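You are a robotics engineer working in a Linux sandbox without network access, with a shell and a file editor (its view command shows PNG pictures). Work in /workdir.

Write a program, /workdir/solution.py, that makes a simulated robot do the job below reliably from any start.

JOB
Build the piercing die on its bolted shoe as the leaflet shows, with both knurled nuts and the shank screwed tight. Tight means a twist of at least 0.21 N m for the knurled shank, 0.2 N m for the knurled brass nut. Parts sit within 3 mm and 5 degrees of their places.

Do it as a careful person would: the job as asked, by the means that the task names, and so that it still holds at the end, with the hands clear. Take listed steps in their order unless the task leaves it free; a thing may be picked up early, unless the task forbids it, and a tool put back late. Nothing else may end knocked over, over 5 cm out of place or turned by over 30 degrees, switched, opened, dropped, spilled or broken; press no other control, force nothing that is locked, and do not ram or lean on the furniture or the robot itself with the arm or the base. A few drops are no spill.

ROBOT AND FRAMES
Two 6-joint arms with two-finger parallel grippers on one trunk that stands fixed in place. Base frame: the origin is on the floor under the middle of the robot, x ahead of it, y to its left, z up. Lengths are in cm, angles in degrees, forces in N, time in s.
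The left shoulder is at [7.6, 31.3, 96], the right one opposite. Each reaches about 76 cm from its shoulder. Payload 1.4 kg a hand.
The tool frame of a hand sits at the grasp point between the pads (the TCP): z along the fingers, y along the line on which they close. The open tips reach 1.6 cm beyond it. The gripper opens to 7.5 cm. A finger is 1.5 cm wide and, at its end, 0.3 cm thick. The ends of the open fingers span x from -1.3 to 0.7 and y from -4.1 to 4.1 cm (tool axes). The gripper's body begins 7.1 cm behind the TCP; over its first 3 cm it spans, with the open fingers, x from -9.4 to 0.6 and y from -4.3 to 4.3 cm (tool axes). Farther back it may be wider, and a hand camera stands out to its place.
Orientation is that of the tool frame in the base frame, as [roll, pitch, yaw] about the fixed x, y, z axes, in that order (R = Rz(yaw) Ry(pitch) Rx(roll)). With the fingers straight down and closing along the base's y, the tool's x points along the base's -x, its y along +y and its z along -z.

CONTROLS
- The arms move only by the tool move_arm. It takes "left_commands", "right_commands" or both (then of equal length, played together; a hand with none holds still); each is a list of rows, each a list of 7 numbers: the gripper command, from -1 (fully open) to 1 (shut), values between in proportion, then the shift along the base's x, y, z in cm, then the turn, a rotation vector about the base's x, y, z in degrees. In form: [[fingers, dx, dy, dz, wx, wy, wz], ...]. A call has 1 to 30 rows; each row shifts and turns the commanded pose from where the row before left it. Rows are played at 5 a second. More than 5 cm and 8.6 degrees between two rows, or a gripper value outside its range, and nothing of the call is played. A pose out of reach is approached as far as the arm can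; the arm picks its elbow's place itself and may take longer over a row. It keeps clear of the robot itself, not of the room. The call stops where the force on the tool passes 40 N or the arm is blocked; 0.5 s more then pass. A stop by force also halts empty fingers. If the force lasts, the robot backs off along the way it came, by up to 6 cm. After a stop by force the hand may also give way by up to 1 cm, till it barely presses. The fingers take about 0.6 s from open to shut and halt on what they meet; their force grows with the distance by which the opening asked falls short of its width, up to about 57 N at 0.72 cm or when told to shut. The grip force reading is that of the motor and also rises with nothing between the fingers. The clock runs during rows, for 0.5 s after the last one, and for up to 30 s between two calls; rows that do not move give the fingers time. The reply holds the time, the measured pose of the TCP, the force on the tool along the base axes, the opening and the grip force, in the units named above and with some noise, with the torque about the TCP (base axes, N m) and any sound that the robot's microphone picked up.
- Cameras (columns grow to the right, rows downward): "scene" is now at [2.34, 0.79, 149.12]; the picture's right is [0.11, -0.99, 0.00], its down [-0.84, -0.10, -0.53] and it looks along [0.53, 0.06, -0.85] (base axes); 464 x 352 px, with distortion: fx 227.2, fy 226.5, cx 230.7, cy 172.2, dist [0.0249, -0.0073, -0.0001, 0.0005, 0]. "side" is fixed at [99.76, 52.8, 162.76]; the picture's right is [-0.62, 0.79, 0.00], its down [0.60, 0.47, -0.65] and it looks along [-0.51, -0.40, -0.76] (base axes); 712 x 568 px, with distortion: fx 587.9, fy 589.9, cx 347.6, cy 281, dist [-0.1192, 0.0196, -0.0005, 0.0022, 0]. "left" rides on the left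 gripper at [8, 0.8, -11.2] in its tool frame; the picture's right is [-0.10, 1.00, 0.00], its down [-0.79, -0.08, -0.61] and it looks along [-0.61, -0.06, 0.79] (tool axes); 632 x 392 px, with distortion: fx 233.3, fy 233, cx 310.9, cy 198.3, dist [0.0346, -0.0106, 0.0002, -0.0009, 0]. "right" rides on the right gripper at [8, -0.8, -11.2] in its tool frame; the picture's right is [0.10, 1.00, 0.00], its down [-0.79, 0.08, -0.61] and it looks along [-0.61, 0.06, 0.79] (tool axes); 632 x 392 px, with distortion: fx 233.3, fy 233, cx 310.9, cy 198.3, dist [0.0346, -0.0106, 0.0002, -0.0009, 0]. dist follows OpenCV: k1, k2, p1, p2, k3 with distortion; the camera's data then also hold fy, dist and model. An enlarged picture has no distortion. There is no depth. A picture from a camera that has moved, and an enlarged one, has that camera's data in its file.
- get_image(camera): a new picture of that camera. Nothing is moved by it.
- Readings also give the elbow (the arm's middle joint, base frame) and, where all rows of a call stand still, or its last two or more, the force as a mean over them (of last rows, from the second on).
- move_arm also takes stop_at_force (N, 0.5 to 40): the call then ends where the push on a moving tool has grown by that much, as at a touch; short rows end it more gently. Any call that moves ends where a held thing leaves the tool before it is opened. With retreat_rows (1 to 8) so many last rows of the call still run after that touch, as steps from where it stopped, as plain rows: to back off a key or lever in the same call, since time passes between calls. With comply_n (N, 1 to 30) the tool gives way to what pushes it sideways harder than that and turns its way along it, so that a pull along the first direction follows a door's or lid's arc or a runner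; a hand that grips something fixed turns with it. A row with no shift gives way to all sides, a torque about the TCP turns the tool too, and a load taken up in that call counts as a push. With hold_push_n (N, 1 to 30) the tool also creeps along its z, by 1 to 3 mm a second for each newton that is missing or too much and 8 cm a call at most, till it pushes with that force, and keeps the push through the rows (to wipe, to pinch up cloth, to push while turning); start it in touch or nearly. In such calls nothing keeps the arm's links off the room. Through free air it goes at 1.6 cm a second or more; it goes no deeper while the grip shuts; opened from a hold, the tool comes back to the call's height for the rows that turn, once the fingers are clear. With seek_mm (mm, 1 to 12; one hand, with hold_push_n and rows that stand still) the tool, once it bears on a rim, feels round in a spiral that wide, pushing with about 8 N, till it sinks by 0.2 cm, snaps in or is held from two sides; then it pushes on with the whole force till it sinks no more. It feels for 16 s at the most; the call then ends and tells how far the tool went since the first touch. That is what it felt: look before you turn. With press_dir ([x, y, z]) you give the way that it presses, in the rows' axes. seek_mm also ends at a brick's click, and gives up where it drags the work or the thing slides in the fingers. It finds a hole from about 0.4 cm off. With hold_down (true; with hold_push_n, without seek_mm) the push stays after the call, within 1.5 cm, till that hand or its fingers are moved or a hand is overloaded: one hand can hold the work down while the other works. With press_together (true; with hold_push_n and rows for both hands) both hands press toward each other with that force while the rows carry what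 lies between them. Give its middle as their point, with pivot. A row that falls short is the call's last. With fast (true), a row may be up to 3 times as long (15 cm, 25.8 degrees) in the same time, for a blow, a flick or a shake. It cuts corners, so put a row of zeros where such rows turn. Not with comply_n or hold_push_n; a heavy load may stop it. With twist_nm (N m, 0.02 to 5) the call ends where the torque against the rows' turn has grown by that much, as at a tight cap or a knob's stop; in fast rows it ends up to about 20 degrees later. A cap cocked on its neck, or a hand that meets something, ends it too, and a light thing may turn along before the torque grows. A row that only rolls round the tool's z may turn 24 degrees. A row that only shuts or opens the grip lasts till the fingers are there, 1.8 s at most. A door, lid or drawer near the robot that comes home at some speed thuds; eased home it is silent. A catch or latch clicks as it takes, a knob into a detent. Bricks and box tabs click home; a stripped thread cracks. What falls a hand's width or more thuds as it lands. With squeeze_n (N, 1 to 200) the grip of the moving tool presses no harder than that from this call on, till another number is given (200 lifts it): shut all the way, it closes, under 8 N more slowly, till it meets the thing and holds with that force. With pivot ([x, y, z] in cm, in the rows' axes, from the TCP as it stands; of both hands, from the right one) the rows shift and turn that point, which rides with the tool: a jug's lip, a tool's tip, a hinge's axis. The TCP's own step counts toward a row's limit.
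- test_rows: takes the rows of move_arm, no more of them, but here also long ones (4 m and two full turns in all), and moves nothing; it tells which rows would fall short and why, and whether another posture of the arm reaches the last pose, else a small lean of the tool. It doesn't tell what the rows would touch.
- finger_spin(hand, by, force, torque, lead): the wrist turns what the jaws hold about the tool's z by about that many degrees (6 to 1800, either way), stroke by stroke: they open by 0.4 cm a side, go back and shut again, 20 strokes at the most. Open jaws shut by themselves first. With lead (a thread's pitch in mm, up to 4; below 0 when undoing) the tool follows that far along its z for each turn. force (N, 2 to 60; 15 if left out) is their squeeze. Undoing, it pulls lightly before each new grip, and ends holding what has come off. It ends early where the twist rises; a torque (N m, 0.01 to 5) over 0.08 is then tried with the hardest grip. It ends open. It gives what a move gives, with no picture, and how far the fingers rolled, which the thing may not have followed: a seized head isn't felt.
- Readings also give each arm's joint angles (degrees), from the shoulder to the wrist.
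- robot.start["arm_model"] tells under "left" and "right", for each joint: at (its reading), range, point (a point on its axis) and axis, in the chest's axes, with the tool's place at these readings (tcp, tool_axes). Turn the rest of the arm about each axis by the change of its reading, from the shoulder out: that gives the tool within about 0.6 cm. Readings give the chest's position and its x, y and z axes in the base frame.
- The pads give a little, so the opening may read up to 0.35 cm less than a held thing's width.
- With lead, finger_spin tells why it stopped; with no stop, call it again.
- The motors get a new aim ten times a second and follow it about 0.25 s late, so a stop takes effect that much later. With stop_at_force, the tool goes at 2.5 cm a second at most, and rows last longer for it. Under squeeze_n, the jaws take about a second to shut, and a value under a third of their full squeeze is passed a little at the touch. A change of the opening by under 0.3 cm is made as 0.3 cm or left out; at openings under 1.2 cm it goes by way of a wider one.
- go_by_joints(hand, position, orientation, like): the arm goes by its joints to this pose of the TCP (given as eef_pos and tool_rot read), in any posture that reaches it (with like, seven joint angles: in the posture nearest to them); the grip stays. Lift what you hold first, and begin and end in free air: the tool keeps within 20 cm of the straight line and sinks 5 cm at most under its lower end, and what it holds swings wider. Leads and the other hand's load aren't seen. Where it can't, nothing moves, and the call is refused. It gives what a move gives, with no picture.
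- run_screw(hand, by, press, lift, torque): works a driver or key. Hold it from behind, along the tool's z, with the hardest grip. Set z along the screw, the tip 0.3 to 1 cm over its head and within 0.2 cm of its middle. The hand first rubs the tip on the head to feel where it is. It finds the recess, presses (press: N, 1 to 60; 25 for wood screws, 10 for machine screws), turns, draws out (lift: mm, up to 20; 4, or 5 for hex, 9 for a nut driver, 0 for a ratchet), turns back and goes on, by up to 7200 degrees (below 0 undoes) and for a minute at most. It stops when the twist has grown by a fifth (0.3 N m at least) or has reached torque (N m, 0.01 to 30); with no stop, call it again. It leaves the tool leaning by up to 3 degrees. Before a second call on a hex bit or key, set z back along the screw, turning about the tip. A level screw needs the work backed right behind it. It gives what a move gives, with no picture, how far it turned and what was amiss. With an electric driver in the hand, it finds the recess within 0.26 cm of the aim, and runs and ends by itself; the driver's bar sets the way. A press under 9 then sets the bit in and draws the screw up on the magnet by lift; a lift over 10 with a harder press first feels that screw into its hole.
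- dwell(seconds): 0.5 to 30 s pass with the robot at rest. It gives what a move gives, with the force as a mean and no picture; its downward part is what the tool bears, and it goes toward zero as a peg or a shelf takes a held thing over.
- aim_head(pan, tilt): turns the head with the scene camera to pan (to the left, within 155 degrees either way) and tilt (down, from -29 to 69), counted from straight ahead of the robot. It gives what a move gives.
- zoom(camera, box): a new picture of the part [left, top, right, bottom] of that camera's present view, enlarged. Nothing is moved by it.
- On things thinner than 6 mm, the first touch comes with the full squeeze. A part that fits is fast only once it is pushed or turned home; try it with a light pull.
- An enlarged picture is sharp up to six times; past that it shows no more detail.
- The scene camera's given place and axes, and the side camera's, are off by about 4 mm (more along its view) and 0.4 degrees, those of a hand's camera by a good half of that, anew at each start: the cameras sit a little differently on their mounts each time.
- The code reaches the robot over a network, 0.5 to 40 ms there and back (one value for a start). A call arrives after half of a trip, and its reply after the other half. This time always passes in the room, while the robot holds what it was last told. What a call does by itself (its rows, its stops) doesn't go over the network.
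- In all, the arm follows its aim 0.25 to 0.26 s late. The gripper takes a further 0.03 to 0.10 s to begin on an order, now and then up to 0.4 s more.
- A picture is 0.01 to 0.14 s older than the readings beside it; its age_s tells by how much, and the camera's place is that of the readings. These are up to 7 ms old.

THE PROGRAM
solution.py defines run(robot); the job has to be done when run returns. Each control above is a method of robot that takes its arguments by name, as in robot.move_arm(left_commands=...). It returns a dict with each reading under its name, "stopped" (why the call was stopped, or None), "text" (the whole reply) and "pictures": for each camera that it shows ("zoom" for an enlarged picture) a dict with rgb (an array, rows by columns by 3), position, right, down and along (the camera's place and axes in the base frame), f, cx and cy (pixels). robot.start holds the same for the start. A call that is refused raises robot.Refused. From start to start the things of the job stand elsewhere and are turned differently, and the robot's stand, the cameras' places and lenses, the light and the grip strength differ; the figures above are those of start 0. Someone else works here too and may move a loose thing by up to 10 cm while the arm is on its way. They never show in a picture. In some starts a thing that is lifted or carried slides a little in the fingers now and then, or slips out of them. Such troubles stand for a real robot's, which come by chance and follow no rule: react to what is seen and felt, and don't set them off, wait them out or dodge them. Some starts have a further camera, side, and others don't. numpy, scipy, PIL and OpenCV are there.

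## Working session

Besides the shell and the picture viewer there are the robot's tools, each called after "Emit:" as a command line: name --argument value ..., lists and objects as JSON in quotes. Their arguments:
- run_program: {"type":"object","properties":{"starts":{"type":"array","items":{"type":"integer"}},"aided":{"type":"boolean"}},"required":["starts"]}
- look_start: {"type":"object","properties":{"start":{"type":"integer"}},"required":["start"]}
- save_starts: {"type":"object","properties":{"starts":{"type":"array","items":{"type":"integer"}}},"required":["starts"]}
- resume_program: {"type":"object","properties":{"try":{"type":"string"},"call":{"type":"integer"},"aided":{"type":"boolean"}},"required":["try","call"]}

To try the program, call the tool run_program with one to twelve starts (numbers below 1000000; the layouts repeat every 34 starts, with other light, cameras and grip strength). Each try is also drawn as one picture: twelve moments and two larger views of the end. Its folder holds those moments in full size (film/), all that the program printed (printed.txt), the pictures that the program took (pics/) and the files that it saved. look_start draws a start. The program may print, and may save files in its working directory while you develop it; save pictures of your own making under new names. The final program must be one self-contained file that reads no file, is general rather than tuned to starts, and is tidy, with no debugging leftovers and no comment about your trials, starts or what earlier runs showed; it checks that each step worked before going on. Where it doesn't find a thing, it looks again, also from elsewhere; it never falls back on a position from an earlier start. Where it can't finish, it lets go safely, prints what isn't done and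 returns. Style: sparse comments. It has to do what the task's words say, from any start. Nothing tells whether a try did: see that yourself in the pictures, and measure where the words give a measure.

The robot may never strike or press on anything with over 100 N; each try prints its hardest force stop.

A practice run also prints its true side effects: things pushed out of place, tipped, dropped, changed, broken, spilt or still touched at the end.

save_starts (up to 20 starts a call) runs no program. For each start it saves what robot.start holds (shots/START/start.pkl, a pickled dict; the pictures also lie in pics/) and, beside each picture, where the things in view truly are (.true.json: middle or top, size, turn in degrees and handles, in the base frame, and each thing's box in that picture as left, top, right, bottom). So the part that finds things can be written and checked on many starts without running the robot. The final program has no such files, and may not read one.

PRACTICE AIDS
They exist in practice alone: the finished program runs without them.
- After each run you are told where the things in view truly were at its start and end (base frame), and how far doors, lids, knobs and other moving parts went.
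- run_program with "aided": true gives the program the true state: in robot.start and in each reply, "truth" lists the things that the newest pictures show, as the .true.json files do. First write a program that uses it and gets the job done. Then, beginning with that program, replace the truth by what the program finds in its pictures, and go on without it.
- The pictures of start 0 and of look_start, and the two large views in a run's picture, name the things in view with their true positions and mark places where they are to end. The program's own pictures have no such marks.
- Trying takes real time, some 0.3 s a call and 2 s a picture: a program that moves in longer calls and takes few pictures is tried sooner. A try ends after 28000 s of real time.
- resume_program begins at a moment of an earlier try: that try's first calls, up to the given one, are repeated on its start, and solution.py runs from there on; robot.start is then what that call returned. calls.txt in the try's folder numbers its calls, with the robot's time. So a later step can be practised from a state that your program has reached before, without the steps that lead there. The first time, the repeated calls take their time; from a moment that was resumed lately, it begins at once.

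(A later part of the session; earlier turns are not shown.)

```bash
cd /workdir && cat src/e_arm.py
```

```text
# ---------------------------------------------------------------- the arms

# Joints: azimuth, shoulder, elbow, wrist pitch, wrist yaw, roll.
LIMITS = np.array([[-140, -84, 22, -86, -86, -116], [140, 114, 171, 86, 86, 116]], float)
OVERRUN = np.array([4, 2, 6, 1.5, 1.5, 1.5])
PLAY = np.array([.28, 1.15, .42, .45, .5, .42])
LASH = np.array([.16, 0, 0, 0, .09, .05])
FLEX = np.array([.05, .07, .02, 0, 0, 0])
SCATTER = np.array([.08, .2, .25, .15, .12, .12])
BIAS = .35
# The robot's own solution for a pose is vague along this way of the joints, the more the straighter the elbow.
VAGUE = np.array([0, .06, .11, .07, 0, 0])
STIFFNESS = np.array([80, 80, 80, 10, 10, 10])
DOWN = frame(R=np.diag([-1., 1, -1]))
TOOL = frame((-4.4, 0, -16.63)) @ DOWN
UPPER, FORE = 26.4, np.array([24.5, 0, 6])
WIDEST, TIP = 7.5, 1.6
FINGER_RIMS = Shape('fingers', [Lines([[(x, side * (WIDEST / 2 + y), z) for x, y, z in line] for side in (1, -1) for line in (
    ((.65, .353, 1.1), (.65, .719, -1)), ((.65, .973, -1.7), (.65, 2.014, -4.2)), ((-1.6, .031, .5), (-4.35, .221, -2.5)))])])


class Trouble(Exception):
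    """A step did not work out."""


def base_of(side):
    return np.array([6., 30 * side, 96])


def forward(side, q):
    a, s, e, w, v, r = np.moveaxis(q, -1, 0)
    return (frame(base_of(side)) @ hinge(2, a) @ frame(2 * X) @ hinge(1, s) @ frame(UPPER * Z) @ hinge(1, e - 90)
            @ frame(FORE) @ hinge(1, w - 90) @ frame(-7.4 * Z) @ hinge(0, v) @ hinge(2, r) @ TOOL)


def inverse(side, T):
    """Joint angles for tool poses; the elbow is straight for those out of reach."""
    W = T @ inv(TOOL)
    x, y, z = np.moveaxis(W[..., :3, 3] - base_of(side), -1, 0)
    a = np.arctan2(y, x)
    M = hinge(2, -np.degrees(a)) @ W
    pitch = np.arctan2(M[..., 0, 2], M[..., 2, 2])
    x, z, fore = np.hypot(x, y) - 2 + 7.4 * np.sin(pitch), z + 7.4 * np.cos(pitch), norm(FORE)
    bend = np.arccos(np.clip((x * x + z * z - UPPER ** 2 - fore ** 2) / (2 * UPPER * fore), -1, 1))
    s = np.arctan2(x, z) - np.arctan2(fore * np.sin(bend), UPPER + fore * np.cos(bend))
    e = bend + np.arctan2(FORE[2], FORE[0])
    return np.degrees(np.stack([a, s, e, pitch - s - e + np.pi, -np.arcsin(np.clip(M[..., 1, 2], -1, 1)),
                                np.arctan2(M[..., 1, 0], M[..., 1, 1])], -1))


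def slack(q):
    return np.minimum(q - LIMITS[0], LIMITS[1] - q).min(-1)


def jacobian(side, q, point=np.zeros(3)):
    T = forward(side, q + .01 * np.eye(7, 6))
    return np.array([difference(T[6], moved, point) for moved in T[:6]]).T / .01


def eased(rows):
    """Shares of a way after each of about so many rows, starting and ending gently."""
    steps = np.ones(int(np.ceil(rows)) + (rows > 1))
    steps[[0, -1]] = .5
    if rows > 4:
        steps = np.r_[steps[:-1], .7, .35, .15]
    return np.cumsum(steps) / steps.sum()


def hand_shape(opening):
    return Shape('hand', [Finger(1, opening), Finger(-1, opening), Slab(10.4, max(8.8, opening + 6), -8.8, -6.1, x=-4.4)])


class Arm:
    """One arm, with estimates of its joints' play, of how its readings err, and of the pose of what it holds."""

    def __init__(self, robot, name):
        self.robot, self.name, self.side = robot, name, 1 if name == 'left' else -1
        self.home = np.array([82. * self.side, 0, 100, 80, 0, 0])
        # The error: offsets of the six joints, a shift of the base, and a shift and turn that hold only nearby.
        self.error = np.zeros(15)
        self.nearby = leeway(.35, .45)
        self.doubt = block_diag(np.eye(6) * 1.5 ** 2, np.diag([1, 1, .1]), self.nearby)
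        self.held = self.in_hand = self.q = self.command = self.lag = None
        self.fingers, self.load, self.gears, self.strays = -1.0, 0.0, np.zeros(6), 0
        # A joint comes to rest at its command plus its bias and sag, short by its play.
        # The doubt is about the commanded pose (a shift, and a turn in the tool's axes), the bias and the play.
        self.bias, self.play = np.zeros(6), PLAY.copy()
        self.joint_doubt = block_diag(leeway(.1, .3), np.eye(6) * BIAS ** 2, np.diag(.15 * PLAY) ** 2)
        self.read(robot.start)
        self.lens = View(robot.start['pictures'][name])
        self.lens.pose = self.mount = inv(forward(self.side, self.motors)) @ self.lens.pose

    def read(self, reply):
        R = Rotation.from_euler('xyz', reply[self.name + '_tool_rot'], degrees=True).as_matrix()
        self.motors = inverse(self.side, frame(reply[self.name + '_eef_pos'], R))
        self.halted = self.command is not None and bool(reply['stopped'] or 'out of reach' in reply['text'])
        if self.halted or self.command is None:
            self.command = self.motors
            self.joint_doubt[:6, :6] += leeway(.5, 2) * self.halted
        self.gears = np.clip(self.gears, self.motors - LASH, self.motors + LASH)
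        q = self.gears - FLEX * np.clip(self.command - self.motors, -5, 5)
        if self.q is not None:
            moved = difference(forward(self.side, self.q), forward(self.side, q))
            keep = np.r_[np.ones(9), np.full(6, np.exp(-norm(moved[:3]) / 60 - norm(moved[3:]) / 150))]
            self.error *= keep
            self.doubt *= np.outer(keep, keep)
            self.doubt[9:, 9:] += self.nearby * (1 - keep[-1] ** 2)
        self.q, self.opening, self.reply = q, reply[self.name + '_gripper_width'], reply
        self.bring_along()

    def bring_along(self):
        if self.held:
            self.held.pose = self.pose @ self.in_hand

    def pose_at(self, q):
        T = forward(self.side, q + self.error[:6])
        T[..., :3, 3] += self.error[6:9] + self.error[9:12]
        T[..., :3, :3] = turn(self.error[12:]) @ T[..., :3, :3]
        return T

    def joints_for(self, T):
        T = shifted(T, -self.error[6:9] - self.error[9:12])
        T[..., :3, :3] = turn(-self.error[12:]) @ T[..., :3, :3]
        return inverse(self.side, T) - self.error[:6]

    @property
    def pose(self):
        return self.pose_at(self.q)

    @property
    def adrift(self):
        return np.trace(self.joint_doubt[3:6, 3:6]) > 3

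    @property
    def parked(self):
        return abs(self.q - self.home).max() < 8

    # ------------------------------------------------------------ seeing

    def error_map(self):
        return np.c_[jacobian(self.side, self.q + self.error[:6]), np.eye(6, 3), np.eye(6)]

    def hand(self, *views):
        """The hand as a body that a fit may move, and with it its views and what it holds."""
        H = self.error_map()
        hand = Body(hand_shape(self.opening), self.pose, [*views, *filter(None, [self.held])])
        return hand.loosen(H @ self.doubt @ H.T + leeway(.05, .1), np.zeros(3))

    def learn(self, hand):
        gain = self.doubt @ self.error_map().T @ np.linalg.inv(hand.give)
        self.error += gain @ offset(hand)
        self.doubt -= gain @ (hand.give - hand.spread) @ gain.T
        self.error[9:] += difference(self.pose, hand.pose)
        self.bring_along()

    def picture(self, points, margin):
        """An enlarged view that takes in some points and a margin (cm) around them."""
        points = apply(inv(self.pose), points)
        uv, pad = self.lens.project(points), margin * self.lens.f / norm(points - self.lens.eye)[:, None]
        low, high = (np.clip(v, 0, self.lens.size) for v in ((uv - pad).min(0), (uv + pad).max(0)))
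        size = self.lens.size * np.clip(((high - low) / self.lens.size).max(), 1 / 6, .9)
        corner = np.clip((low + high - size) / 2, 0, self.lens.size - size)
        view = View(self.robot.zoom(camera=self.name, box=np.r_[corner, corner + size].round(1).tolist())['pictures']['zoom'])
        view.pose = self.pose @ self.mount
        return view

    def find_fingers(self):
        """Measures where the camera sits, from the outline of the open fingers."""
        view = self.picture(apply(self.pose, FINGER_RIMS.solids[0].lines.reshape(-1, 3)), .6)
        fingers = Body(FINGER_RIMS, self.pose).loosen(leeway(.25, 0))
        if lock_on(view, [fingers]) < .55:
            return False
        refine([view], [fingers], (), (2, 1.5))
        self.lens.pose = self.mount = shifted(self.mount, -apply(inv(self.pose), fingers.position))
        return True

    # ------------------------------------------------------------ moving

    def rows_to(self, command, fast=False):
        command = np.clip(command, LIMITS[0] - OVERRUN, LIMITS[1] + OVERRUN)
        d, self.command = difference(forward(self.side, self.command), forward(self.side, command)), command
        parts = int(max(norm(d[:3]) / 4.9, norm(d[3:]) / 8.5) / (3 if fast else 1)) + 1
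        return [[self.fingers, *(d / parts).tolist()]] * parts

    def send(self, rows, fast=False):
        for k in range(0, len(rows), 30):
            self.read(self.robot.move_arm(**{self.name + '_commands': rows[k:k + 30]}, fast=fast))
            if self.held and self.opening < .25:
                name, self.held, self.load = self.held.name, None, 0.0
                raise Trouble(f'the {name} slipped out of the fingers')
            if self.halted:
                return False
        return True

    def sag(self, q):
        if not self.load:
            return np.zeros(6)
        rise = jacobian(self.side, q, apply(self.in_hand, self.held.shape.centre))[2] / 100
        return -np.degrees(np.degrees(rise) * self.load / STIFFNESS)

    def follow(self, path, touching=False, opening=None, fast=False):
        """Leads the joints along a path, each aimed ahead by its play, after the fingers if an opening is given."""
        rows, start, last, way = [], self.q, self.q, np.zeros(6)
        rest = before = self.motors
        if opening is not None:
            rows = self.finger_rows(opening)
        for q in path:
            going = abs(q - last) > .3 * SCATTER
            way, last = np.where(going, np.sign(q - last), way), np.where(going, q, last)
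            lead = self.play * way - self.bias - self.sag(q)
            self.gears = np.where(going, q + FLEX * lead, self.gears)
            rest = np.where(going, self.gears + LASH * way, rest)
            rows += self.rows_to(rest + lead, fast)
        self.gears = self.gears - 2 * LASH * way * (abs(last - start) > 1)
        expected = self.command - lead
        if not self.send(rows, fast):
            return False
        crept = np.sign(self.motors - before) * (way == 0) * (abs(self.motors - before) > 1.2 * SCATTER)
        self.lag = expected - self.play * crept - self.motors
        self.fade_bias(min(.02 + .01 * abs(self.q - start).max(), .3))
        if not touching and not fast and (way + crept).any():
            self.learn_play(way + crept)
            self.mind_obstacle()
        note('      move', way.astype(int), 'lag', self.lag, 'bias', self.bias, 'play', self.play, 'e %.0f' % self.q[2], 'shift', getattr(self, 'shifts', ''), crept.astype(int) if crept.any() else '')  # dev
        return True

    def fade_bias(self, drift):
        keep = np.repeat([1, np.sqrt(1 - (drift / BIAS) ** 2), 1], 6)
        self.bias *= keep[6]
        self.joint_doubt *= np.outer(keep, keep)
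        self.joint_doubt[6:12, 6:12] += np.eye(6) * drift ** 2

    def learn_play(self, way):
        """Corrects the commanded pose, the bias and the play by the lag of the joints that have moved."""
        T, moved = forward(self.side, self.command), way != 0
        shift = np.linalg.lstsq(jacobian(self.side, self.motors + self.lag / 2), block_diag(np.eye(3), T[:3, :3]), rcond=None)[0]
        H, lag = np.c_[shift, np.eye(6), -np.diag(way)][moved], self.lag[moved]
        P = self.joint_doubt + block_diag(leeway(.02, .05), np.zeros((6, 6)), np.diag(.01 * PLAY * moved) ** 2)
        scatter = np.diag(np.hypot(SCATTER, VAGUE / np.sin(np.radians(max(self.q[2], 20) - 14) / 2))[moved]) ** 2
        surprise = lag @ np.linalg.solve(H @ P @ H.T + scatter, lag) / len(lag)
        gain = P @ H.T @ np.linalg.inv(H @ P @ H.T + scatter * max(surprise / 3, 1))
        change, self.joint_doubt = -gain @ lag, P - gain @ H @ P
        self.command = inverse(self.side, shifted(T, change[:3]) @ frame(R=turn(change[3:6])))
        self.bias, self.play = self.bias + change[6:12], np.clip(self.play + change[12:], .4 * PLAY, 2 * PLAY)
        self.shifts = getattr(self, 'shifts', 0) + change[:6]  # dev

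    def mind_obstacle(self):
        """Gives up where move after move ends far from its aim, rather than press on."""
        miss = jacobian(self.side, self.motors)[:3] @ self.lag
        self.strays = self.strays + 1 if norm(miss) > 1.8 else 0
        if self.strays > 2:
            self.strays = 0
            self.joint_doubt[:6, :6] += leeway(1, 3)
            raise Trouble('the hand has run against something')

    def bear(self, load):
        before = self.sag(self.q)
        self.load = load
        self.joint_doubt[6:12, 6:12] += np.diag(.3 * (self.sag(self.q) - before)) ** 2

    def sweep(self, corners):
        """The path along straight lines in joint space."""
        path = []
        for a, b in zip(corners, corners[1:]):
            T = forward(self.side, np.linspace(a, b, 5))
            steps = np.array([difference(A, B) for A, B in zip(T, T[1:])])
            rows = 4 * max(norm(steps[:, :3]).max() / 4.3, norm(steps[:, 3:]).max() / 7.6)
            path += list(a + np.outer(eased(rows), b - a)) if rows > .01 else []
        return path or [corners[-1]]

    def line(self, goal, pace, point=np.zeros(3)):
        """The path that takes a point of the tool straight to where it is in the goal pose."""
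        d, pivot = difference(self.pose, goal, point), apply(self.pose, point)
        shares = eased(max(norm(d[:3]) / pace, norm(d[3:]) / 7, .5))
        path = self.joints_for(np.array([nudged(self.pose, d * share, pivot) for share in shares]))
        if slack(path[-1]) < -3.5:
            raise Trouble('out of reach')
        return path

    def glide(self, goal, pace=1.5, touching=False):
        return self.follow(self.line(goal, pace), touching)

    def trim(self, goal, weights, point=np.zeros(3), tries=3):
        """Corrects the pose with those joints that promise the least weighted miss, till that miss is below one."""
        for _ in range(tries):
            miss = weights @ difference(self.pose, goal, point)
            if norm(miss) < 1:
                break
            J = weights @ jacobian(self.side, self.q + self.error[:6], point)
            plans = []
            for code in range(64):
                used = J * (code >> np.arange(6) & 1)
                step = np.linalg.solve(used.T @ used + .05 * np.eye(6), used.T @ miss)
                plans.append((norm(miss - used @ step) ** 2 + .6 * np.sum((used * SCATTER) ** 2), code, step))
            _, code, step = min(plans)
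            if not code:
                break
            if not self.follow(self.sweep([self.q, self.q + step])):
                return False
        return True

    def shoulder_way(self, q, point):
        """How the shoulder turns, and how the pose changes at a point of the tool, for each cm that this point rises by it."""
        way = jacobian(self.side, q + self.error[:6], point)[:, 1]
        return np.eye(6)[1] / way[2], way / way[2]

    def dip(self, depth, point, touching=True):
        """Lowers a point of the tool by the shoulder alone, whose arc does not stray as a straight way does."""
        step = -depth * self.shoulder_way(self.q, point)[0]
        return self.follow(self.q + np.outer(eased(abs(depth) / .5), step), touching)

    def set_opening(self, opening):
        """The opening that the next move brings about."""
        self.fingers = float(np.clip(1 - 2 * opening / WIDEST, -1, 1))

    def finger_rows(self, opening):
        """Rows that take any strain off the joints, so that they do not creep, and then set the fingers."""
        rows = self.rows_to(self.motors - self.bias - self.sag(self.q))
        self.set_opening(opening)
        return rows + [[self.fingers] + [0.] * 6]

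    def work_fingers(self, opening):
        self.send(self.finger_rows(opening))

    def twist(self, path, opening, fast):
        """Follows a clockwise path. Tells the torque (N m) that the roll joint's lag shows at its end, or None if it was stopped."""
        if self.follow([*path[2:-2:5 if fast else 2], path[-1]], True, opening, fast):
            return -np.radians(self.lag[5]) * STIFFNESS[5]
```

```bash
cd /workdir && cat src/f_plan.py
```

```text
# ---------------------------------------------------------------- planning

MARGINS = (0, .2, .4, .6, 1., 1.6, 2.4)
TIGHTNESS = np.array([np.inf, 10, 5, 2.5, 1.3, .5, .15, 0])
EYE = np.array([8, 0, -11.2])
DETOUR = 3.5
STROKE_STEP, KNURL_TIP = 4, .45

# One carry: the part is taken at the pose `start`, with the tool at `grasp` in its frame, and brought to the pose `end`.
Carry = namedtuple('Carry', 'cost arm grasp start end final')


def spaced(a, b, step):
    return np.linspace(a, b, int((b - a) / step) + 2)


@lru_cache
def hand_cloud(opening):
    """Points on the hand, its camera and the wrist (tool frame), and the room that each should keep beneath it."""
    points = []
    for z in (1.6, 1.2, .6, -.2, -1.3, -2.3, -3.3, -4.2, -5, -5.8):
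        xs = spaced(Finger.back(z) + .05, .6, .5 if z > 0 else 1.1)
        points += [(x, side * (opening / 2 + u), z) for x in xs for u in (0, Finger.thickness(z)) for side in (1, -1)]
    half = max(4.6, opening / 2 + 3.2)
    points += [(x, y, -6.1) for x in spaced(-9.8, 1, 1.4) for y in spaced(-half, half, 1.4)]
    points += [(x, y, -8.8) for x in (-9.8, 1) for y in spaced(-half, half, 1.4)]
    points += [(x, y, z) for x, z in ((3, -12), (5, -11.5), (7, -10.3), (8.5, -10.3), (9.6, -11.5), (9.6, -13.5)) for y in (-2, 0, 2)]
    points += [(7.5 * np.cos(a) - 4.4, 7.5 * np.sin(a), z) for a in np.arange(0, 6.2, .4) for z in (-15, -22)]
    points = np.array(points)
    return points, .02 + .055 * (TIP - points[:, 2])


def placed(T, P):
    return P @ np.swapaxes(T[..., :3, :3], -1, -2) + T[..., None, :3, 3]


class Room:
    """Height maps of the things on the table, widened by each margin, and a side from which hands should come by choice."""

    def __init__(self, bodies, favour=np.zeros(3)):
        heights, self.favour = relief(bodies), favour
        (x0, x1), (y0, y1) = cells(np.array([[-10, -41], [16.8, 41]]))
        heights[x0:x1, y0:y1] = 92
        self.maps = [cv2.dilate(heights, disc(margin / CELL)) for margin in MARGINS]

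    def gap(self, P, margin=-1):
        return P[..., 2] - self.maps[margin][cells(P)]

    def clearance(self, T, opening):
        """How many of the margins the hand keeps in each of the poses T."""
        cloud, sink = hand_cloud(round(opening, 1))
        kept = np.zeros(len(T), int)
        for first in range(0, len(T), 500):
            rows = np.arange(first, min(first + 500, len(T)))
            P = placed(T[rows], cloud)
            at, z = np.ravel_multi_index(cells(P), CELLS), P[..., 2] - sink
            for k in reversed(range(len(MARGINS))):
                free = (z > self.maps[k].take(at)).all(1)
                kept[rows[free]] = k + 1
                rows, at, z = rows[~free], at[~free], z[~free]
        return kept

    def hidden(self, T, point):
        """The share of the way from a point to the hand's camera that is barred."""
        way = placed(T, EYE[None]) - point
        return (self.gap(point + np.linspace(.12, .8, 14)[:, None] * way, 1) < 0).mean(-1)


def upright_grasp(tip, tilt):
    """A hold from above on a part's axis, with the lowest corner of the fingers at a height."""
    cross, sine = np.clip(tilt / 45, -.3, .42), np.sin(np.radians(tilt))
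    height = tip + max((.6 - cross) * sine, -(.55 + cross) * sine)
    return frame(height * Z) @ hinge(1, -tilt) @ DOWN @ frame((-cross, 0, -TIP))


def cross_grasp(shape, tilt):
    """A hold on a turned part that lies on its side."""
    grip = shape.grip
    height = max((grip.low + grip.high) / 2, grip.high - 1.3)
    bite = min(.5, apply(shape.lying, height * Z)[2] - .35)
    # The fingers keep off the end on which the part may stand.
    spare = .25 + abs(turn(Y * tilt)[2]) @ (.65, 0, bite)
    height = max(height, spare) if abs(tilt) < 90 else min(height, shape.high[2] - spare)
    return frame(height * Z) @ hinge(1, -tilt) @ DOWN @ frame((.1 * bite, 0, bite - TIP))


def grasps_of(shape, fallen):
    grasps = [upright_grasp(shape.grip.tip, tilt) for tilt in range(-30, 51, 5)]
    # The camera has to see past the block to the end of the shoe, and both ends of the holder.
    if shape is BLOCK:
        grasps = [shifted(G, -2 * X) for G in grasps]
    if shape is HOLDER:
        grasps = [hinge(2, yaw) @ G for yaw in range(45, 136, 15) for G in grasps]
    if fallen:
        grasps += [cross_grasp(shape, side * tilt) for tilt in np.arange(35, 146, 2.5) for side in (1, -1)]
    cloud, sink = hand_cloud(round(shape.grip.width + 1.2, 1))
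    body = Shape('', [Round([(0, shape.grip.width / 2), (shape.high[2], shape.grip.width / 2)])]) if shape.round else shape
    return np.array([G for G in grasps if (body.distance(apply(G, cloud)) > sink).all()])


def equivalents(shape, pose, rolls=(0,)):
    """The poses that look like this one and in which the fingers close level, or rolled by so much around a lying part."""
    if not shape.round:
        return pose @ hinge(2, np.array([0, 180]))
    if is_lying(pose):
        level = frame(pose[:3, 3], turn(Z * heading(pose[:3, 2])) @ turn(Y * angle(Z, pose[:3, 2])))
        poses = level @ hinge(2, np.add.outer([0, 180], rolls).ravel())
    else:
        plumb = frame(pose[:3, 3], None if pose[2, 2] > 0 else turn(180 * Y))
        poses = (plumb if abs(pose[2, 2]) > .995 else pose) @ hinge(2, np.arange(0, 360, 12))
    if shape in REVERSIBLE:
        poses = np.concatenate([poses, poses @ frame(shape.high[2] * Z) @ hinge(1, 180)])
        poses = poses[poses[:, 2, 2] > -.6]
    return poses


def strain(arm, T, rise=0.0, bend=52):
    """How hard it is for an arm to take the poses T and to rise from them. It is unsteady with less than a certain bend."""
    low, high = arm.joints_for(T), arm.joints_for(shifted(T, rise * Z))
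    left = np.minimum(slack(low), slack(high))
    return np.where(left > 0, 3 * np.maximum(1 - left / 10, 0) ** 2 + (np.maximum(bend - low[..., 2], 0) / 9) ** 2, np.inf)


class Station:
    """A place where a part is taken or set down, with the cost of each arm and grasp there."""

    def __init__(self, room, arms, grasps, poses, opening, rise=5, easy_tilt=30, bend=52, extra=0.0, sight=None):
        self.poses = poses
        T = poses[:, None] @ grasps
        tilt = np.degrees(np.arccos(np.clip(-T[..., 2, 2], -1, 1)))
        cost = np.where(tilt < 62, (tilt / easy_tilt) ** 2, np.inf) + (T[..., 2, 1] / .3) ** 2 + np.reshape(extra, (-1, 1))
        cost = np.array([cost + norm(room.favour) - T[..., :3, 0] @ room.favour + strain(arm, T, rise, bend) for arm in arms])
        some = np.isfinite(cost).any(0)
        T = T[some]
        sight = T[:, None, :3, 3] + T[:, None, :3, 2] if sight is None else sight
        cost[:, some] += TIGHTNESS[room.clearance(T, min(opening, WIDEST))] + np.minimum(12 * room.hidden(shifted(T, 2 * Z), sight), 3)
        self.cost, self.best = cost.min(1), cost.argmin(1)

    def choice(self, other=0.0):
        """The least cost together with other costs, the numbers of its arm and grasp, and the part's pose."""
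        total = self.cost + other
        k, g = np.unravel_index(total.argmin(), total.shape)
        return total[k, g], k, g, self.poses[self.best[k, g]]


def free_spots(room, corners, start):
    """Open places on the table: the best of each strip in front of the robot, and one near the part."""
    P = np.stack(np.meshgrid(np.arange(26, 48, 1.), np.arange(-50, 51, 1.), TABLE + .3), -1).reshape(-1, 3)
    reach = cv2.distanceTransform((room.maps[0] < TABLE + .1).astype(np.uint8), cv2.DIST_L2, 5)[cells(P)] * CELL
    reach = np.minimum(reach, [inland(corners, p) - 2 for p in P])
    merit = np.minimum(reach, 11) - .03 * abs(P[:, 0] - 38) - .01 * norm(P - start)
    picks = [np.argmax(np.where(abs(P[:, 1] - y) <= 8, merit, -99)) for y in (-40, -24, -8, 8, 24, 40)]
    return [P[k] - .3 * Z for k in picks if reach[k] > 2.5]


def relay_stations(room, corners, arms, body, grasps, fallen):
    shape, stations, opening = body.shape, [], body.shape.grip.width + 1.2
    for spot in free_spots(room, corners, body.middle):
        rests = [shifted(rest, spot) for rest in ([flat(0, 0, 0, yaw) for yaw in range(0, 180, 15)] if not shape.round else [
            flat(0, 0, 0, yaw) @ shape.lying for yaw in range(0, 360, 30)] if fallen else [])]
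        for rest in rests:
            P = apply(rest, shape.skin[:200])
            if room.maps[4][cells(P)].max() < TABLE + .1 and min(inland(corners, p) for p in P[:20]) > 3:
                stations.append(Station(room, arms, grasps, equivalents(shape, rest), opening))
        if shape.round:
            leans = [0] + ([8, -8, 16, -16] if fallen and shape not in UNSTEADY else [])
            poses = [equivalents(shape, frame(spot + Z * shape.high[0] * np.sin(np.radians(abs(lean))))) @ hinge(1, lean) for lean in leans]
            extra = np.repeat(np.square(leans) / 100, len(poses[0])) + 15 * (shape in UNSTEADY)
            stations.append(Station(room, arms, grasps, np.concatenate(poses), opening, extra=extra))
    return stations


def start_station(room, arms, body, grasps):
    return Station(room, arms, grasps, equivalents(body.shape, body.pose, (0, -7, 7, -14, 14, -21, 21)), body.shape.grip.width + 1.2)


def plan_carry(room, corners, arms, body, goal=None, fallen=False):
    """The first carry of the cheapest way to bring a part to a goal station, or else to any open place."""
    fallen = body.shape.round and (fallen or body.axis[2] < .6)
    grasps = grasps_of(body.shape, fallen)
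    start, end = start_station(room, arms, body, grasps), goal(grasps) if goal else None
    if np.isinf(start.cost.min()):
        return None

    def link(a, b, rest=0.0):
        cost, k, g, pose = a.choice(b.cost)
        return Carry(cost + rest, arms[k], grasps[g], pose, b.poses[b.best[k, g]], b is end)

    options = [link(start, end)] if end else []
    if not end or options[0].cost > start.cost.min() + end.cost.min() + DETOUR:
        relays = relay_stations(room, corners, arms, body, grasps, fallen)
        rests = np.array([DETOUR + link(relay, end).cost if end else 0.0 for relay in relays])
        if end and relays:
            costs = np.array([relay.cost.ravel() for relay in relays])
            hops = np.array([(costs + cost).min(1) for cost in costs]) + DETOUR
            for _ in range(2):
                rests = np.minimum(rests, (hops + rests).min(1))
        options += [link(start, relay, rest) for relay, rest in zip(relays, rests)]
    best = min(options, key=lambda carry: carry.cost, default=None)
    if body.shape in UNSTEADY and not fallen and (not best or best.cost > 15):
        return plan_carry(room, corners, arms, body, goal, True)
    return best if best and np.isfinite(best.cost) else None


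def pushed(body, point, way):
    """The poses through which a part slides while a point of it is pushed along a way."""
    poses, point, step, spread = [body.pose], apply(inv(body.pose), point), way / 6, body.shape.radius ** 2 / 3.5
    for _ in range(6):
        middle = apply(poses[-1], body.shape.middle)
        lever = (apply(poses[-1], point) - middle) * (1, 1, 0)
        shift = (spread * step + lever * (lever @ step)) / (spread + lever @ lever)
        poses.append(nudged(poses[-1], np.r_[shift, np.degrees(np.cross(lever, shift)) / spread], middle))
    return np.array(poses)


def finger_tip_poses(arm, point):
    """Poses with the tips of the shut fingers at a point."""
    toward = flat(*point, heading(point - base_of(arm.side)))
    T = np.array([toward @ hinge(1, -lean) @ hinge(2, roll) @ DOWN @ frame(-TIP * Z) for lean in (0, 15, 30, 45, 53) for roll in range(-90, 91, 45)])
    T[:, 2, 3] += point[2] - placed(T, hand_cloud(0)[0])[..., 2].min(1)
    return T


def plan_nudge(room, arms, points, out, top, marks):
    """The arm and the pose with which shut fingers stand just off an upright face, near one of some points, and see some marks."""
    options, hand = [], Body(hand_shape(0), np.eye(4))
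    for arm in arms:
        for point in points:
            T = finger_tip_poses(arm, point)
            P = placed(T, hand_cloud(0)[0])
            T[:, :3, 3] += np.outer(.6 - np.where(P[..., 2] < top + .4, (P - point) @ out, 9).min(1), out)
            cost = strain(arm, T, 4, 58) + strain(arm, shifted(T, -2 * out)) + 10 * (1 + T[:, 2, 2]) + 2 * arm.parked
            cost += TIGHTNESS[room.clearance(T, 0)] + TIGHTNESS[room.clearance(shifted(T, 2 * Z - .8 * out), 0)]
            cost += [12 * np.mean(~arm.lens.inside(arm.lens.project(M)) | hand.hides(M, arm.lens.eye, .1)) for M in placed(inv(T), marks)]
            options.append((cost.min() + .3 * norm(point - points[0]), arm, T[cost.argmin()]))
    best = min(options, key=lambda option: option[0])
    return best[1:] if np.isfinite(best[0]) else None


def plan_shove(room, full_room, corners, arms, body):
    """The arm, and the first and last pose of its shut fingers, that push a part to where it is easiest to take."""
    P, grasps, options = body.points(), grasps_of(body.shape, body.axis[2] < .6), []
    floor = P[:, 2].min()
    for way in hinge(2, np.arange(0, 360, 30))[:, :3, 0]:
        aside = (P - body.middle) @ np.cross(Z, way)
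        for share in (0,) if body.shape.round and not is_lying(body.pose) else (-.65, 0, .65):
            row = P[abs(aside - share * aside.max()) < .4]
            point = row[(row @ way).argmin()] * (1, 1, 0) + floor * Z
            for length in (3.5, 6):
                slid = pushed(body, point, way * length)
                swept = placed(slid, body.shape.skin[:100]).reshape(-1, 3)
                crowded = np.mean(room.maps[0][cells(swept)] > floor + .3)
                if crowded > .03 or min(inland(corners, p) for p in swept[-20:]) < 2:
                    continue
                after = min(start_station(room, arms, Body(body.shape, slid[-1]), grasps).cost.min(), 20 + nearness(arms, slid[-1]))
                for arm in arms:
                    T = finger_tip_poses(arm, point + .3 * Z)
                    first = np.concatenate([shifted(T, -way * back) for back in (1.3, 2.2)])
                    last = np.tile(shifted(T, way * (length - .7)), (2, 1, 1))
                    cost = strain(arm, first, 3) + strain(arm, last, 3) + 4 * (1 + first[:, 2, 2])
                    if np.isfinite(cost).any():
                        cost += TIGHTNESS[full_room.clearance(first, 0)] + TIGHTNESS[room.clearance(last, 0)]
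                        cost += TIGHTNESS[room.clearance((first + last) / 2, 0)]
                        options.append((cost.min() + after + 200 * crowded + .1 * length - 2 * way @ room.favour, arm, first[cost.argmin()], last[cost.argmin()]))
    best = min(options, key=lambda option: option[0], default=[np.inf])
    return best[1:] if np.isfinite(best[0]) else None


def nearness(arms, pose):
    return min(abs(norm((pose[:3, 3] - base_of(arm.side))[:2]) - 40) for arm in arms)


def lifted(arm, q, level, inward=0.0):
    """The joints with the tool raised to a level: straight up as far as they reach, then by the shoulder."""
    T = arm.pose_at(q)
    out = (T[:3, 3] - base_of(arm.side)) * (1, 1, 0)
    way = Z * max(level - T[2, 3], 0) - unit(out) * np.clip(norm(out) - 35, 0, inward)
    for step in arm.joints_for(np.array([shifted(T, way * share) for share in np.linspace(.1, 1, 10)])):
        if slack(step) < min(slack(q), 0) - .5:
            break
        q = step
    return q - np.eye(6)[1] * np.degrees(max(level - arm.pose_at(q)[2, 3], 0) / norm(out))


def route(room, arm, goal, opening):
    """Corners in joint space of the lowest way to a goal on which the hand and its load stay well clear."""
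    cloud, sink = hand_cloud(round(opening, 1))
    if arm.held:
        load = apply(arm.in_hand, arm.held.shape.skin[:200])
        cloud, sink = np.vstack([cloud, load]), np.r_[sink, np.zeros(len(load))]
    options = []
    lowest = min(arm.pose[2, 3], arm.pose_at(goal)[2, 3])
    for inward in (0, 10):
        for level in np.arange(lowest, 109, 2.):
            corners = [arm.q, lifted(arm, arm.q, level, inward), lifted(arm, goal, level, inward), goal]
            across = np.linspace(*corners[1:3], int(abs(corners[2] - corners[1]).max() / 2.5) + 2)
            ends = np.vstack([np.linspace(*corners[:2], 5), np.linspace(*corners[2:], 5)])
            lack = max(2 - (room.gap(placed(arm.pose_at(across), cloud)) - sink).min(), 0)
            lack += max(-(room.gap(placed(arm.pose_at(ends), cloud), 2) - sink).min(), 0)
            options.append((round(lack, 1), len(options), corners))
            if lack == 0:
                return corners
    return min(options)[2]


def seat_station(room, arms, seat, pose, grasps):
    poses = equivalents(seat.shape, shifted(pose, seat.drop * Z))
    rise = seat.entry - seat.z - seat.drop + 2
    station = Station(room, arms, grasps, poses, seat.shape.grip.width + .7, rise, 24, 64, sight=pose[:3, 3] + Z * (seat.entry - seat.z + .5))
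    # The foot of a long part is hidden from a camera right above it.
    slant = np.degrees(np.arccos(unit(placed(grasps, EYE[None])[:, 0])[:, 2]))
    station.cost += (np.maximum(20 - slant, 0) / 5) ** 2 * (seat.shape in (PILLAR, PUNCH))
    return station


def viewpoints(room, arm, point, distances, slant=38):
    """Joints from which a hand's camera looks at a point, so many degrees off the fingers' way: one for each of three sides."""
    found, sight = [], turn(-Y * slant) @ Z
    for spin in np.array([-55, 0, 55]) * arm.side:
        poses = np.array([flat(*point, heading(point - base_of(arm.side)) + spin) @ hinge(1, -tilt) @ DOWN @ frame(-EYE - far * sight)
                          for far in distances for tilt in (-10, 0, 10, 20, 30)])
        joints = arm.joints_for(poses)
        fine = (slack(joints) > 5) & (poses[:, 2, 3] > TABLE + 11) & (room.clearance(shifted(poses, -3 * Z), WIDEST) > 6)
        found += list(joints[fine][:1])
    return found


def stroke_poses(room, arm, place, opening):
    """The best clockwise run of tool poses around an upright part, with its merit."""
    options = []
    for tilt in range(15, 46, 5):
        yaws = heading(place - base_of(arm.side)) + np.arange(120, -121, -STROKE_STEP)
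        poses = frame(place) @ hinge(2, yaws) @ upright_grasp(KNURL_TIP, tilt)
        joints = arm.joints_for(poses)
        fine = (slack(joints) > 1) & (room.clearance(poses, opening) > 0)
        for bend in (55, 45, 35):
            run = max(np.split(np.arange(len(fine)), np.flatnonzero(~fine | (joints[:, 2] < bend))), key=len)[1:]
            options.append((len(run) - tilt / 4 + .8 * bend - 99 * (len(run) < 12), poses[run]))
    return max(options, key=lambda option: option[0])
```

```bash
cd /workdir && cat src/g_job.py
```

```text
# ---------------------------------------------------------------- the job

def strictness(along, about, R=np.eye(3)):
    """Weights for a miss of pose, from what may be left along (cm) and about (degrees) the axes R."""
    return np.kron(np.eye(2), R.T) / np.r_[along, about][:, None]


def level_axes(pose):
    """Level axes whose y is the line on which the fingers close."""
    return turn(Z * (heading(pose[:3, 1]) - 90))


class Bench:
    """What is known to be on the table, and the ways of finding out."""

    def __init__(self, robot):
        self.robot = robot
        self.arms = [Arm(robot, 'left'), Arm(robot, 'right')]
        self.shoe = self.corners = None
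        # A pending part is on its seat, but not yet known to be home. Ghosts are finds that a closer look refuted.
        self.fixtures, self.loose, self.built, self.pending, self.ghosts = [], [], {}, None, []
        self.favour, self.mishap, self.finished = np.zeros(3), None, False

    @property
    def assembly(self):
        return [self.shoe, *self.built.values()]

    def things(self, without=None):
        return [b for b in [*self.assembly, self.pending, *self.fixtures, *self.loose] if b and b is not without]

    def room(self, without=None):
        return Room(self.things(without), self.favour)

    def near(self, body, distance=14):
        return [b for b in self.things(body) if norm(b.middle - body.middle) < b.shape.radius + distance]

    def missing(self):
        wanted = [seat.shape for seat in SEATS if seat not in self.built]
        for body in filter(None, [*self.loose, self.pending]):
            wanted.remove(body.shape)
        return wanted

    def seat_pose(self, seat, like=None):
        pose = self.shoe.pose @ frame((seat.x, 0, seat.z))
        return pose if like is None else min(equivalents(seat.shape, pose), key=lambda T: abs(T - like).sum())

    def guided(self, seat, z, like):
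        """The pose of a part that its guide holds at a level over the shoe's foot, turned like the given pose."""
        afloat = seat.shape in AFLOAT and HOLDER_SEAT in self.built
        guides = [b for b in self.assembly if b.shape is (HOLDER if afloat else seat.guide)]
        if not seat.shape.round and len(guides) == 2:
            a, b = (apply(g.pose, (0, 0, z + TABLE - g.position[2])) for g in guides)
            place, yaw = (a + b) / 2, heading(a - b)
        else:
            place = apply(self.shoe.pose, (seat.x, 0, z))
            guide = min(guides, key=lambda g: norm(g.position - place))
            if guide is not self.shoe:
                own = next(s for s, body in self.built.items() if body is guide)
                place = apply(guide.pose @ inv(self.seat_pose(own, guide.pose)), place)
            yaw = heading(guide.pose[:3, 0])
        turned = heading(like[:3, 0])
        return flat(*place[:2], TABLE + z, turned if seat.shape.round else turned + wrap(yaw - turned, 180))

    # ------------------------------------------------------------ getting about

    def travel(self, arm, goal, opening=None):
        for other in self.arms:
            if other is not arm and not self.park(other):
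                raise Trouble('the other arm is in the way')
        room, widest = self.room(), max(arm.opening, opening or 0)
        for _ in range(2):
            corners = route(room, arm, goal, widest)
            if opening is not None:
                if room.clearance(arm.pose[None], widest)[0] < 5:
                    arm.follow(arm.sweep(corners[:2]))
                    corners = [arm.q, *corners[2:]]
                arm.set_opening(opening)
            if arm.follow(arm.sweep(corners)) or abs(arm.q - goal).max() < 3:
                return
            if arm.reply['stopped']:
                break
        raise Trouble('the arm was stopped on its way')

    def hover(self, arm, pose, height, opening=None):
        self.travel(arm, lifted(arm, arm.joints_for(pose), pose[2, 3] + height), opening)

    def park(self, arm):
        for _ in range(3):
            if not arm.parked:
                arm.follow(arm.sweep(route(self.room(), arm, arm.home, arm.opening)))
        return arm.parked

    # ------------------------------------------------------------ looking over the table

    def prepare(self):
        for arm in self.arms:
            self.park(arm)
            arm.find_fingers()
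            note('mount', arm.mount[:3, 3])  # dev
        for pan, tilt in ((0, 57), (10, 52), (-10, 61)):
            overview = take_overview(self.robot, pan, tilt)
            self.corners, leaflet = overview.corners, overview.leaflet()
            known = [leaflet] if leaflet else []
            known += find_parts(overview, known, [SHOE, RACK] + [seat.shape for seat in SEATS])
            trace('survey', overview, known)  # dev
            self.fixtures = [b for b in known if b.shape in (LEAFLET, RACK)]
            self.loose = [b for b in known if b.shape.grip]
            self.shoe = next((Body(SHOE, b.pose) for b in known if b.shape is SHOE), None)
            if self.shoe and not self.missing():
                break
        if not self.shoe:
            raise Trouble('the shoe was not found')
        self.loose += find_parts(overview, self.things(), self.missing(), True)
        # Views of the shoe tell how each arm's readings err.
        for arm in self.arms:
            for joints in viewpoints(self.room(), arm, self.shoe.middle, (24, 28, 32)):
                with suppress(Trouble):
                    self.travel(arm, joints, WIDEST)
                    self.look_at_assembly(arm, 4)

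    def survey(self):
        """Looks over the table again, for what has moved or fallen."""
        for arm in self.arms:
            self.park(arm)
        overview = take_overview(self.robot)
        self.loose = [body for body in self.loose if overview.confirms(body, self.near(body))]
        note('survey for', [s.name for s in self.missing()])  # dev
        self.loose += find_parts(overview, self.things(), self.missing(), True, self.ghosts)
        trace('survey', overview, self.things())  # dev

    def stands(self, point, distances, slant):
        """The nearer arm with each of the joints from which it may look at a point, the clearest view first."""
        arm, room = min(self.arms, key=lambda arm: norm(point - base_of(arm.side))), self.room()
        found = viewpoints(room, arm, point, distances, slant)
        return [(arm, joints) for joints in sorted(found, key=lambda q: room.hidden(arm.pose_at(q), point) + abs(q[5]) / 999)]

    def look_around(self, shape, first):
        """Seeks a part with the hands' cameras, outward from a place."""
        grid = [np.array([x, y, TABLE]) for x in (32, 47, 62) for y in self.shoe.position[1] + np.arange(-48, 49, 24)]
        for place in [first * (1, 1, 0) + TABLE * Z] + sorted(grid, key=lambda p: norm(p - first)):
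            for arm, joints in self.stands(place, (34, 40), 14)[:1]:
                self.travel(arm, joints, WIDEST)
                view = arm.picture(place[None], 10)
                hand = arm.hand(view)
                if lock_on(view, [Body(b.shape, b.pose) for b in self.things() if b.shape is not LEAFLET], [hand], hand) < .4:
                    hand.move_to(arm.pose)
                overview = Overview([view])
                overview.keep_to(self.corners)
                self.loose += find_parts(overview, self.things(), [s for s in self.missing() if s is shape], True, self.ghosts)
                trace('around', view, self.things())  # dev
            if shape not in self.missing():
                return

    def distrust(self, body, gone):
        """Notes that a part was sought in vain. If it is plainly gone, or after a second time, it has to be found anew."""
        self.ghosts.append(Body(body.shape, body.pose))
        if gone or haunting(self.ghosts, body) > 1:
            self.loose.remove(body)

    # ------------------------------------------------------------ looking closely

    def fit_loose(self, arm, view, body, pose, stray, sway=0.0, lean=None):
        """Fits a loose part from a pose, and the hand with it. Returns how well, the part's pose and the hand."""
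        trial, lying = Body(body.shape, pose), is_lying(pose)
        perched, racked = trial.points(300)[:, 2].min() > TABLE + .25, body.shape in (PILLAR, PUNCH) and not lying
        lean = lean or (3 if perched and lying or is_askew(trial) else 1.5 if racked else .7 if perched else .2)
        spin = 0 if body.shape.round and not lying else 1 + 10 * stray
        trial.loosen(leeway((stray, stray, .04 + .12 * stray * lean * (lean > 2)), (lean, lean, spin)))
        view.pose = arm.pose @ arm.mount
        hand = arm.hand(view)
        hand.give = hand.give + leeway(sway, sway)
        others = [hand, *self.near(body)]
        score = lock_on(view, [trial], others, hand)
        refine([view], [trial], others, (2, 1.5), hand)
        note('  look %s %.2f' % (body.name, score), 'body', offset(trial), 'hand', offset(hand))  # dev
        trace('look', view, [trial], *others)  # dev
        return score, trial.pose, hand

    def look_at(self, arm, body, stray):
        """Finds a loose part in a new picture. Returns how it has to be moved, or None if it lies otherwise than was planned."""
        start = body.pose
        for sway in (0, 1):
            view = arm.picture(body.points(200), .8 + 3 * max(stray, sway))
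            fits = [self.fit_loose(arm, view, body, start, stray, sway)]
            if fits[0][0] > .6:
                break
        else:
            view.pose = arm.pose @ arm.mount
            levels = {TABLE, round(body.points(300)[:, 2].min(), 1)}
            rests = [shifted(rest, (*(body.middle - apply(rest, body.shape.middle))[:2], z))
                     for rests in rests_of(body.shape, True) for rest in rests for z in levels]
            others = [self.fit_loose(arm, view, body, pose, .2) for pose in likeliest(view, body.shape, rests, 6)]
            others.append(self.fit_loose(arm, view, body, start, 1, lean=6))
            fits += [fit for fit in others if has_room(Body(body.shape, fit[1]), self.near(body), self.corners)]
        score, pose, hand = max(fits, key=lambda fit: fit[0] + .08 * (fit is fits[0]))
        if score < .45:
            self.distrust(body, True)
            raise Trouble(f'the {body.name} is not where it was')
        arm.learn(hand)
        body.pose = pose
        change = difference(start, pose, body.shape.middle)
        return pose @ inv(start) if norm(change[:3]) < 1.5 and norm(change[3:]) < 15 else None

    def look_in_hand(self, arm, view, others):
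        held = arm.held
        pivot, R = apply(inv(held.pose), arm.pose[:3, 3] + arm.pose[:3, 2]), level_axes(arm.pose)
        fits, start = [], held.pose
        for slip in (1, 3, 7):
            held.pose = start
            spin = 0 if held.shape.round and not is_lying(start) else slip * (1.5 if held.shape is HOLDER else .7)
            held.loosen(leeway((.12 * slip, .06, .12 * slip), (.7, 1.2 * slip, spin), R), pivot)
            fits.append((lock_on(view, [held], others) - .01 * slip, held.pose))
            if fits[-1][0] > .7:
                break
        score, held.pose = max(fits, key=lambda fit: fit[0])
        held.expected = held.expected if len(fits) == 1 else held.pose
        if score < .42:
            trace('lost', view, [held], *others)  # dev
            held.pose = start
            raise Trouble(f'the {held.name} was not seen in the hand')
        return score

    def loosen_assembly(self, poses):
        for body, pose in zip(self.assembly, poses):
            body.pose = pose
        for seat, body in self.built.items():
            shape, afloat = body.shape, body.shape in AFLOAT and HOLDER_SEAT in self.built
            stray, lean, spin = {PILLAR: (.05, .2 if afloat else 1.2, 0), SPRING: (.1, 1.2, 0), HOLDER: (.18, .2, 1.5)}.get(
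                shape, (.05, .2, 0 if shape.round else .4))
            body.loosen(leeway((stray, stray, .02), (lean, lean, spin)), 1.2 * Z)
            body.expected = self.guided(seat, seat.z, body.pose) if shape.round and shape is not SPRING else self.seat_pose(seat, body.pose)
            body.pose = body.expected if afloat else body.pose
            body.riders = [b for b in self.assembly if shape is HOLDER and b.shape in AFLOAT]

    def locate_hand(self, arm, views, others):
        """Fits the hand against the assembly; if need be with more leeway, and from scattered starts."""
        hand, before, tried = arm.hand(*views), [body.pose for body in self.assembly], []
        narrow, scatter = hand.give, np.random.default_rng(0).normal(size=(14, 6)) * np.repeat([1, 2], 3)
        for widening, start in [(0, np.zeros(6)), (1, np.zeros(6)), *((9, start) for start in scatter)]:
            self.loosen_assembly(before)
            hand.give = narrow + widening * leeway(.4, .8)
            hand.move_to(nudged(arm.pose, start, arm.pose[:3, 3]))
            score = lock_on(views[-1], self.assembly, [hand, *others], hand) - .008 * widening
            if score > .6:
                return hand
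            note('  poor lock %.2f' % score, offset(hand))  # dev
            if not widening: trace('poor', views[-1], self.assembly, hand, *others)  # dev
            tried.append((score, hand.give, hand.pose, [body.pose for body in self.assembly]))
        score, hand.give, pose, poses = max(tried, key=lambda fit: fit[0])
        self.loosen_assembly(poses if score > .42 else before)
        hand.move_to(pose if score > .42 else arm.pose)
        if score <= .42:
            raise Trouble('the assembly was not recognised')
        return hand

    def look_at_seat(self, arm, seat):
        """Fits the held part and the hand against the assembly."""
        held = arm.held
        P = held.points(300)
        mouth = apply(self.shoe.pose, (seat.x, 0, seat.entry))
        views = [arm.picture(np.vstack([P, mouth]), .6)] if held.shape.round else []
        around = self.shoe.points(400)
        views.append(arm.picture(np.vstack([P, around[norm((around - mouth)[:, :2]) < (7 if held.shape.round else 12)]]), .8))
        own = self.look_in_hand(arm, views[0], [arm.hand(), *self.assembly])
        hand = self.locate_hand(arm, views, [held])
        refine(views, [held, *self.assembly], [hand], (4, 3, 2, 1.5), hand)
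        note('  seat look %.2f %.2f %.2f' % (own, agreement(views[0], [held], [hand, *self.assembly]), agreement(views[-1], self.assembly, [hand, held])), 'held', offset(held), 'hand', offset(hand))  # dev
        for view in views: trace('seat', view, [held, *self.assembly], hand)  # dev
        arm.in_hand = inv(hand.pose) @ held.pose
        arm.learn(hand)

    def look_at_assembly(self, arm, margin=.8):
        view = arm.picture(np.vstack([body.points(200) for body in self.assembly if body.shape in (SHOE, HOLDER)]), margin)
        others = [self.pending] if self.pending else []
        hand = self.locate_hand(arm, [view], others)
        refine([view], self.assembly, [hand, *others], (3, 2, 1.5), hand)
        trace('assembly', view, self.assembly, hand, *others)  # dev
        note('  assembly look', arm.name, '%.2f' % agreement(view, self.assembly, [hand, *others]), 'hand', offset(hand))  # dev
        arm.learn(hand)

    def inspect(self):
        """Looks at the whole assembly, from the robot's side and as steeply as an arm can."""
        middle, room = self.shoe.middle + 5 * Z, self.room()

        def drawback(stand):
            arm, pose = stand[0], stand[0].pose_at(stand[1])
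            return angle(middle - apply(pose, EYE), -Z) + 30 * abs(pose[:3, 0] @ self.shoe.pose[:3, 0]) + 12 * arm.parked

        stands = [(arm, joints) for arm in self.arms for far in (23, 26, 29) for joints in viewpoints(room, arm, middle, [far])]
        if not stands:
            raise Trouble('the assembly cannot be looked at')
        arm, joints = min(stands, key=drawback)
        self.travel(arm, joints, 0)
        self.look_at_assembly(arm)

    def measure(self, arm, seat, heights, enough):
        """How far above its seat the pending part is, sought about some heights; None if it is not seen there."""
        body, start, fits = self.pending, self.pending.pose, []
        home, around = self.guided(seat, seat.z, start), self.shoe.points(400)
        P = apply(home, body.shape.skin[:200])
        view = arm.picture(np.vstack([P, P + max(heights) * Z, around[norm((around - body.position)[:, :2]) < 5]]), .8)
        body.pose = shifted(home, heights[0] * Z)
        hand = self.locate_hand(arm, [view], [body])
        home = self.guided(seat, seat.z, start)
        for height in heights:
            body.pose = shifted(home, height * Z)
            body.loosen(leeway((.06, .06, .4), (1, 1, 0 if body.shape.round else .5)))
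            score = lock_on(view, [body], [hand, *self.assembly])
            miss = difference(home, body.pose, body.shape.middle)
            fits.append((score * (miss[2] > -.3 and norm(miss[:2]) < .3), body.pose, body.expected))
            if fits[-1][0] > .8:
                break
        score, body.pose, body.expected = max(fits, key=lambda fit: fit[0])
        refine([view], [body, *self.assembly], [hand], (3, 2, 1.5), hand)
        note('  check %s %.2f' % (body.name, score), difference(home, body.pose), 'hand', offset(hand))  # dev
        trace('check', view, [body, *self.assembly], hand)  # dev
        arm.learn(hand)
        if score < enough:
            body.pose = start
            return None
        rim = P if not body.shape.round else apply(home, np.zeros((1, 3)))
        return (apply(body.pose @ inv(home), rim) - rim)[:, 2].max()

    def check(self, seat):
        """How far above its seat the pending part is. Looks from other sides if need be."""
        place = self.seat_pose(seat)[:3, 3]
        heights = [0, *np.arange(min(self.pending.position[2] - place[2], seat.entry - seat.z), .3, -1.5), seat.entry - seat.z - .3]
        here = [(arm, None) for arm in self.arms if norm(arm.pose[:2, 3] - place[:2]) < 8]
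        for arm, joints in here + self.stands(self.pending.middle, (20, 24, 28), 30):
            if joints is not None:
                self.travel(arm, joints, WIDEST)
            with suppress(Trouble):
                height = self.measure(arm, seat, heights, .55)
                if height is not None:
                    return height
        self.pending = None
        raise Trouble(f'the {seat.shape.name} is not at its seat')
```

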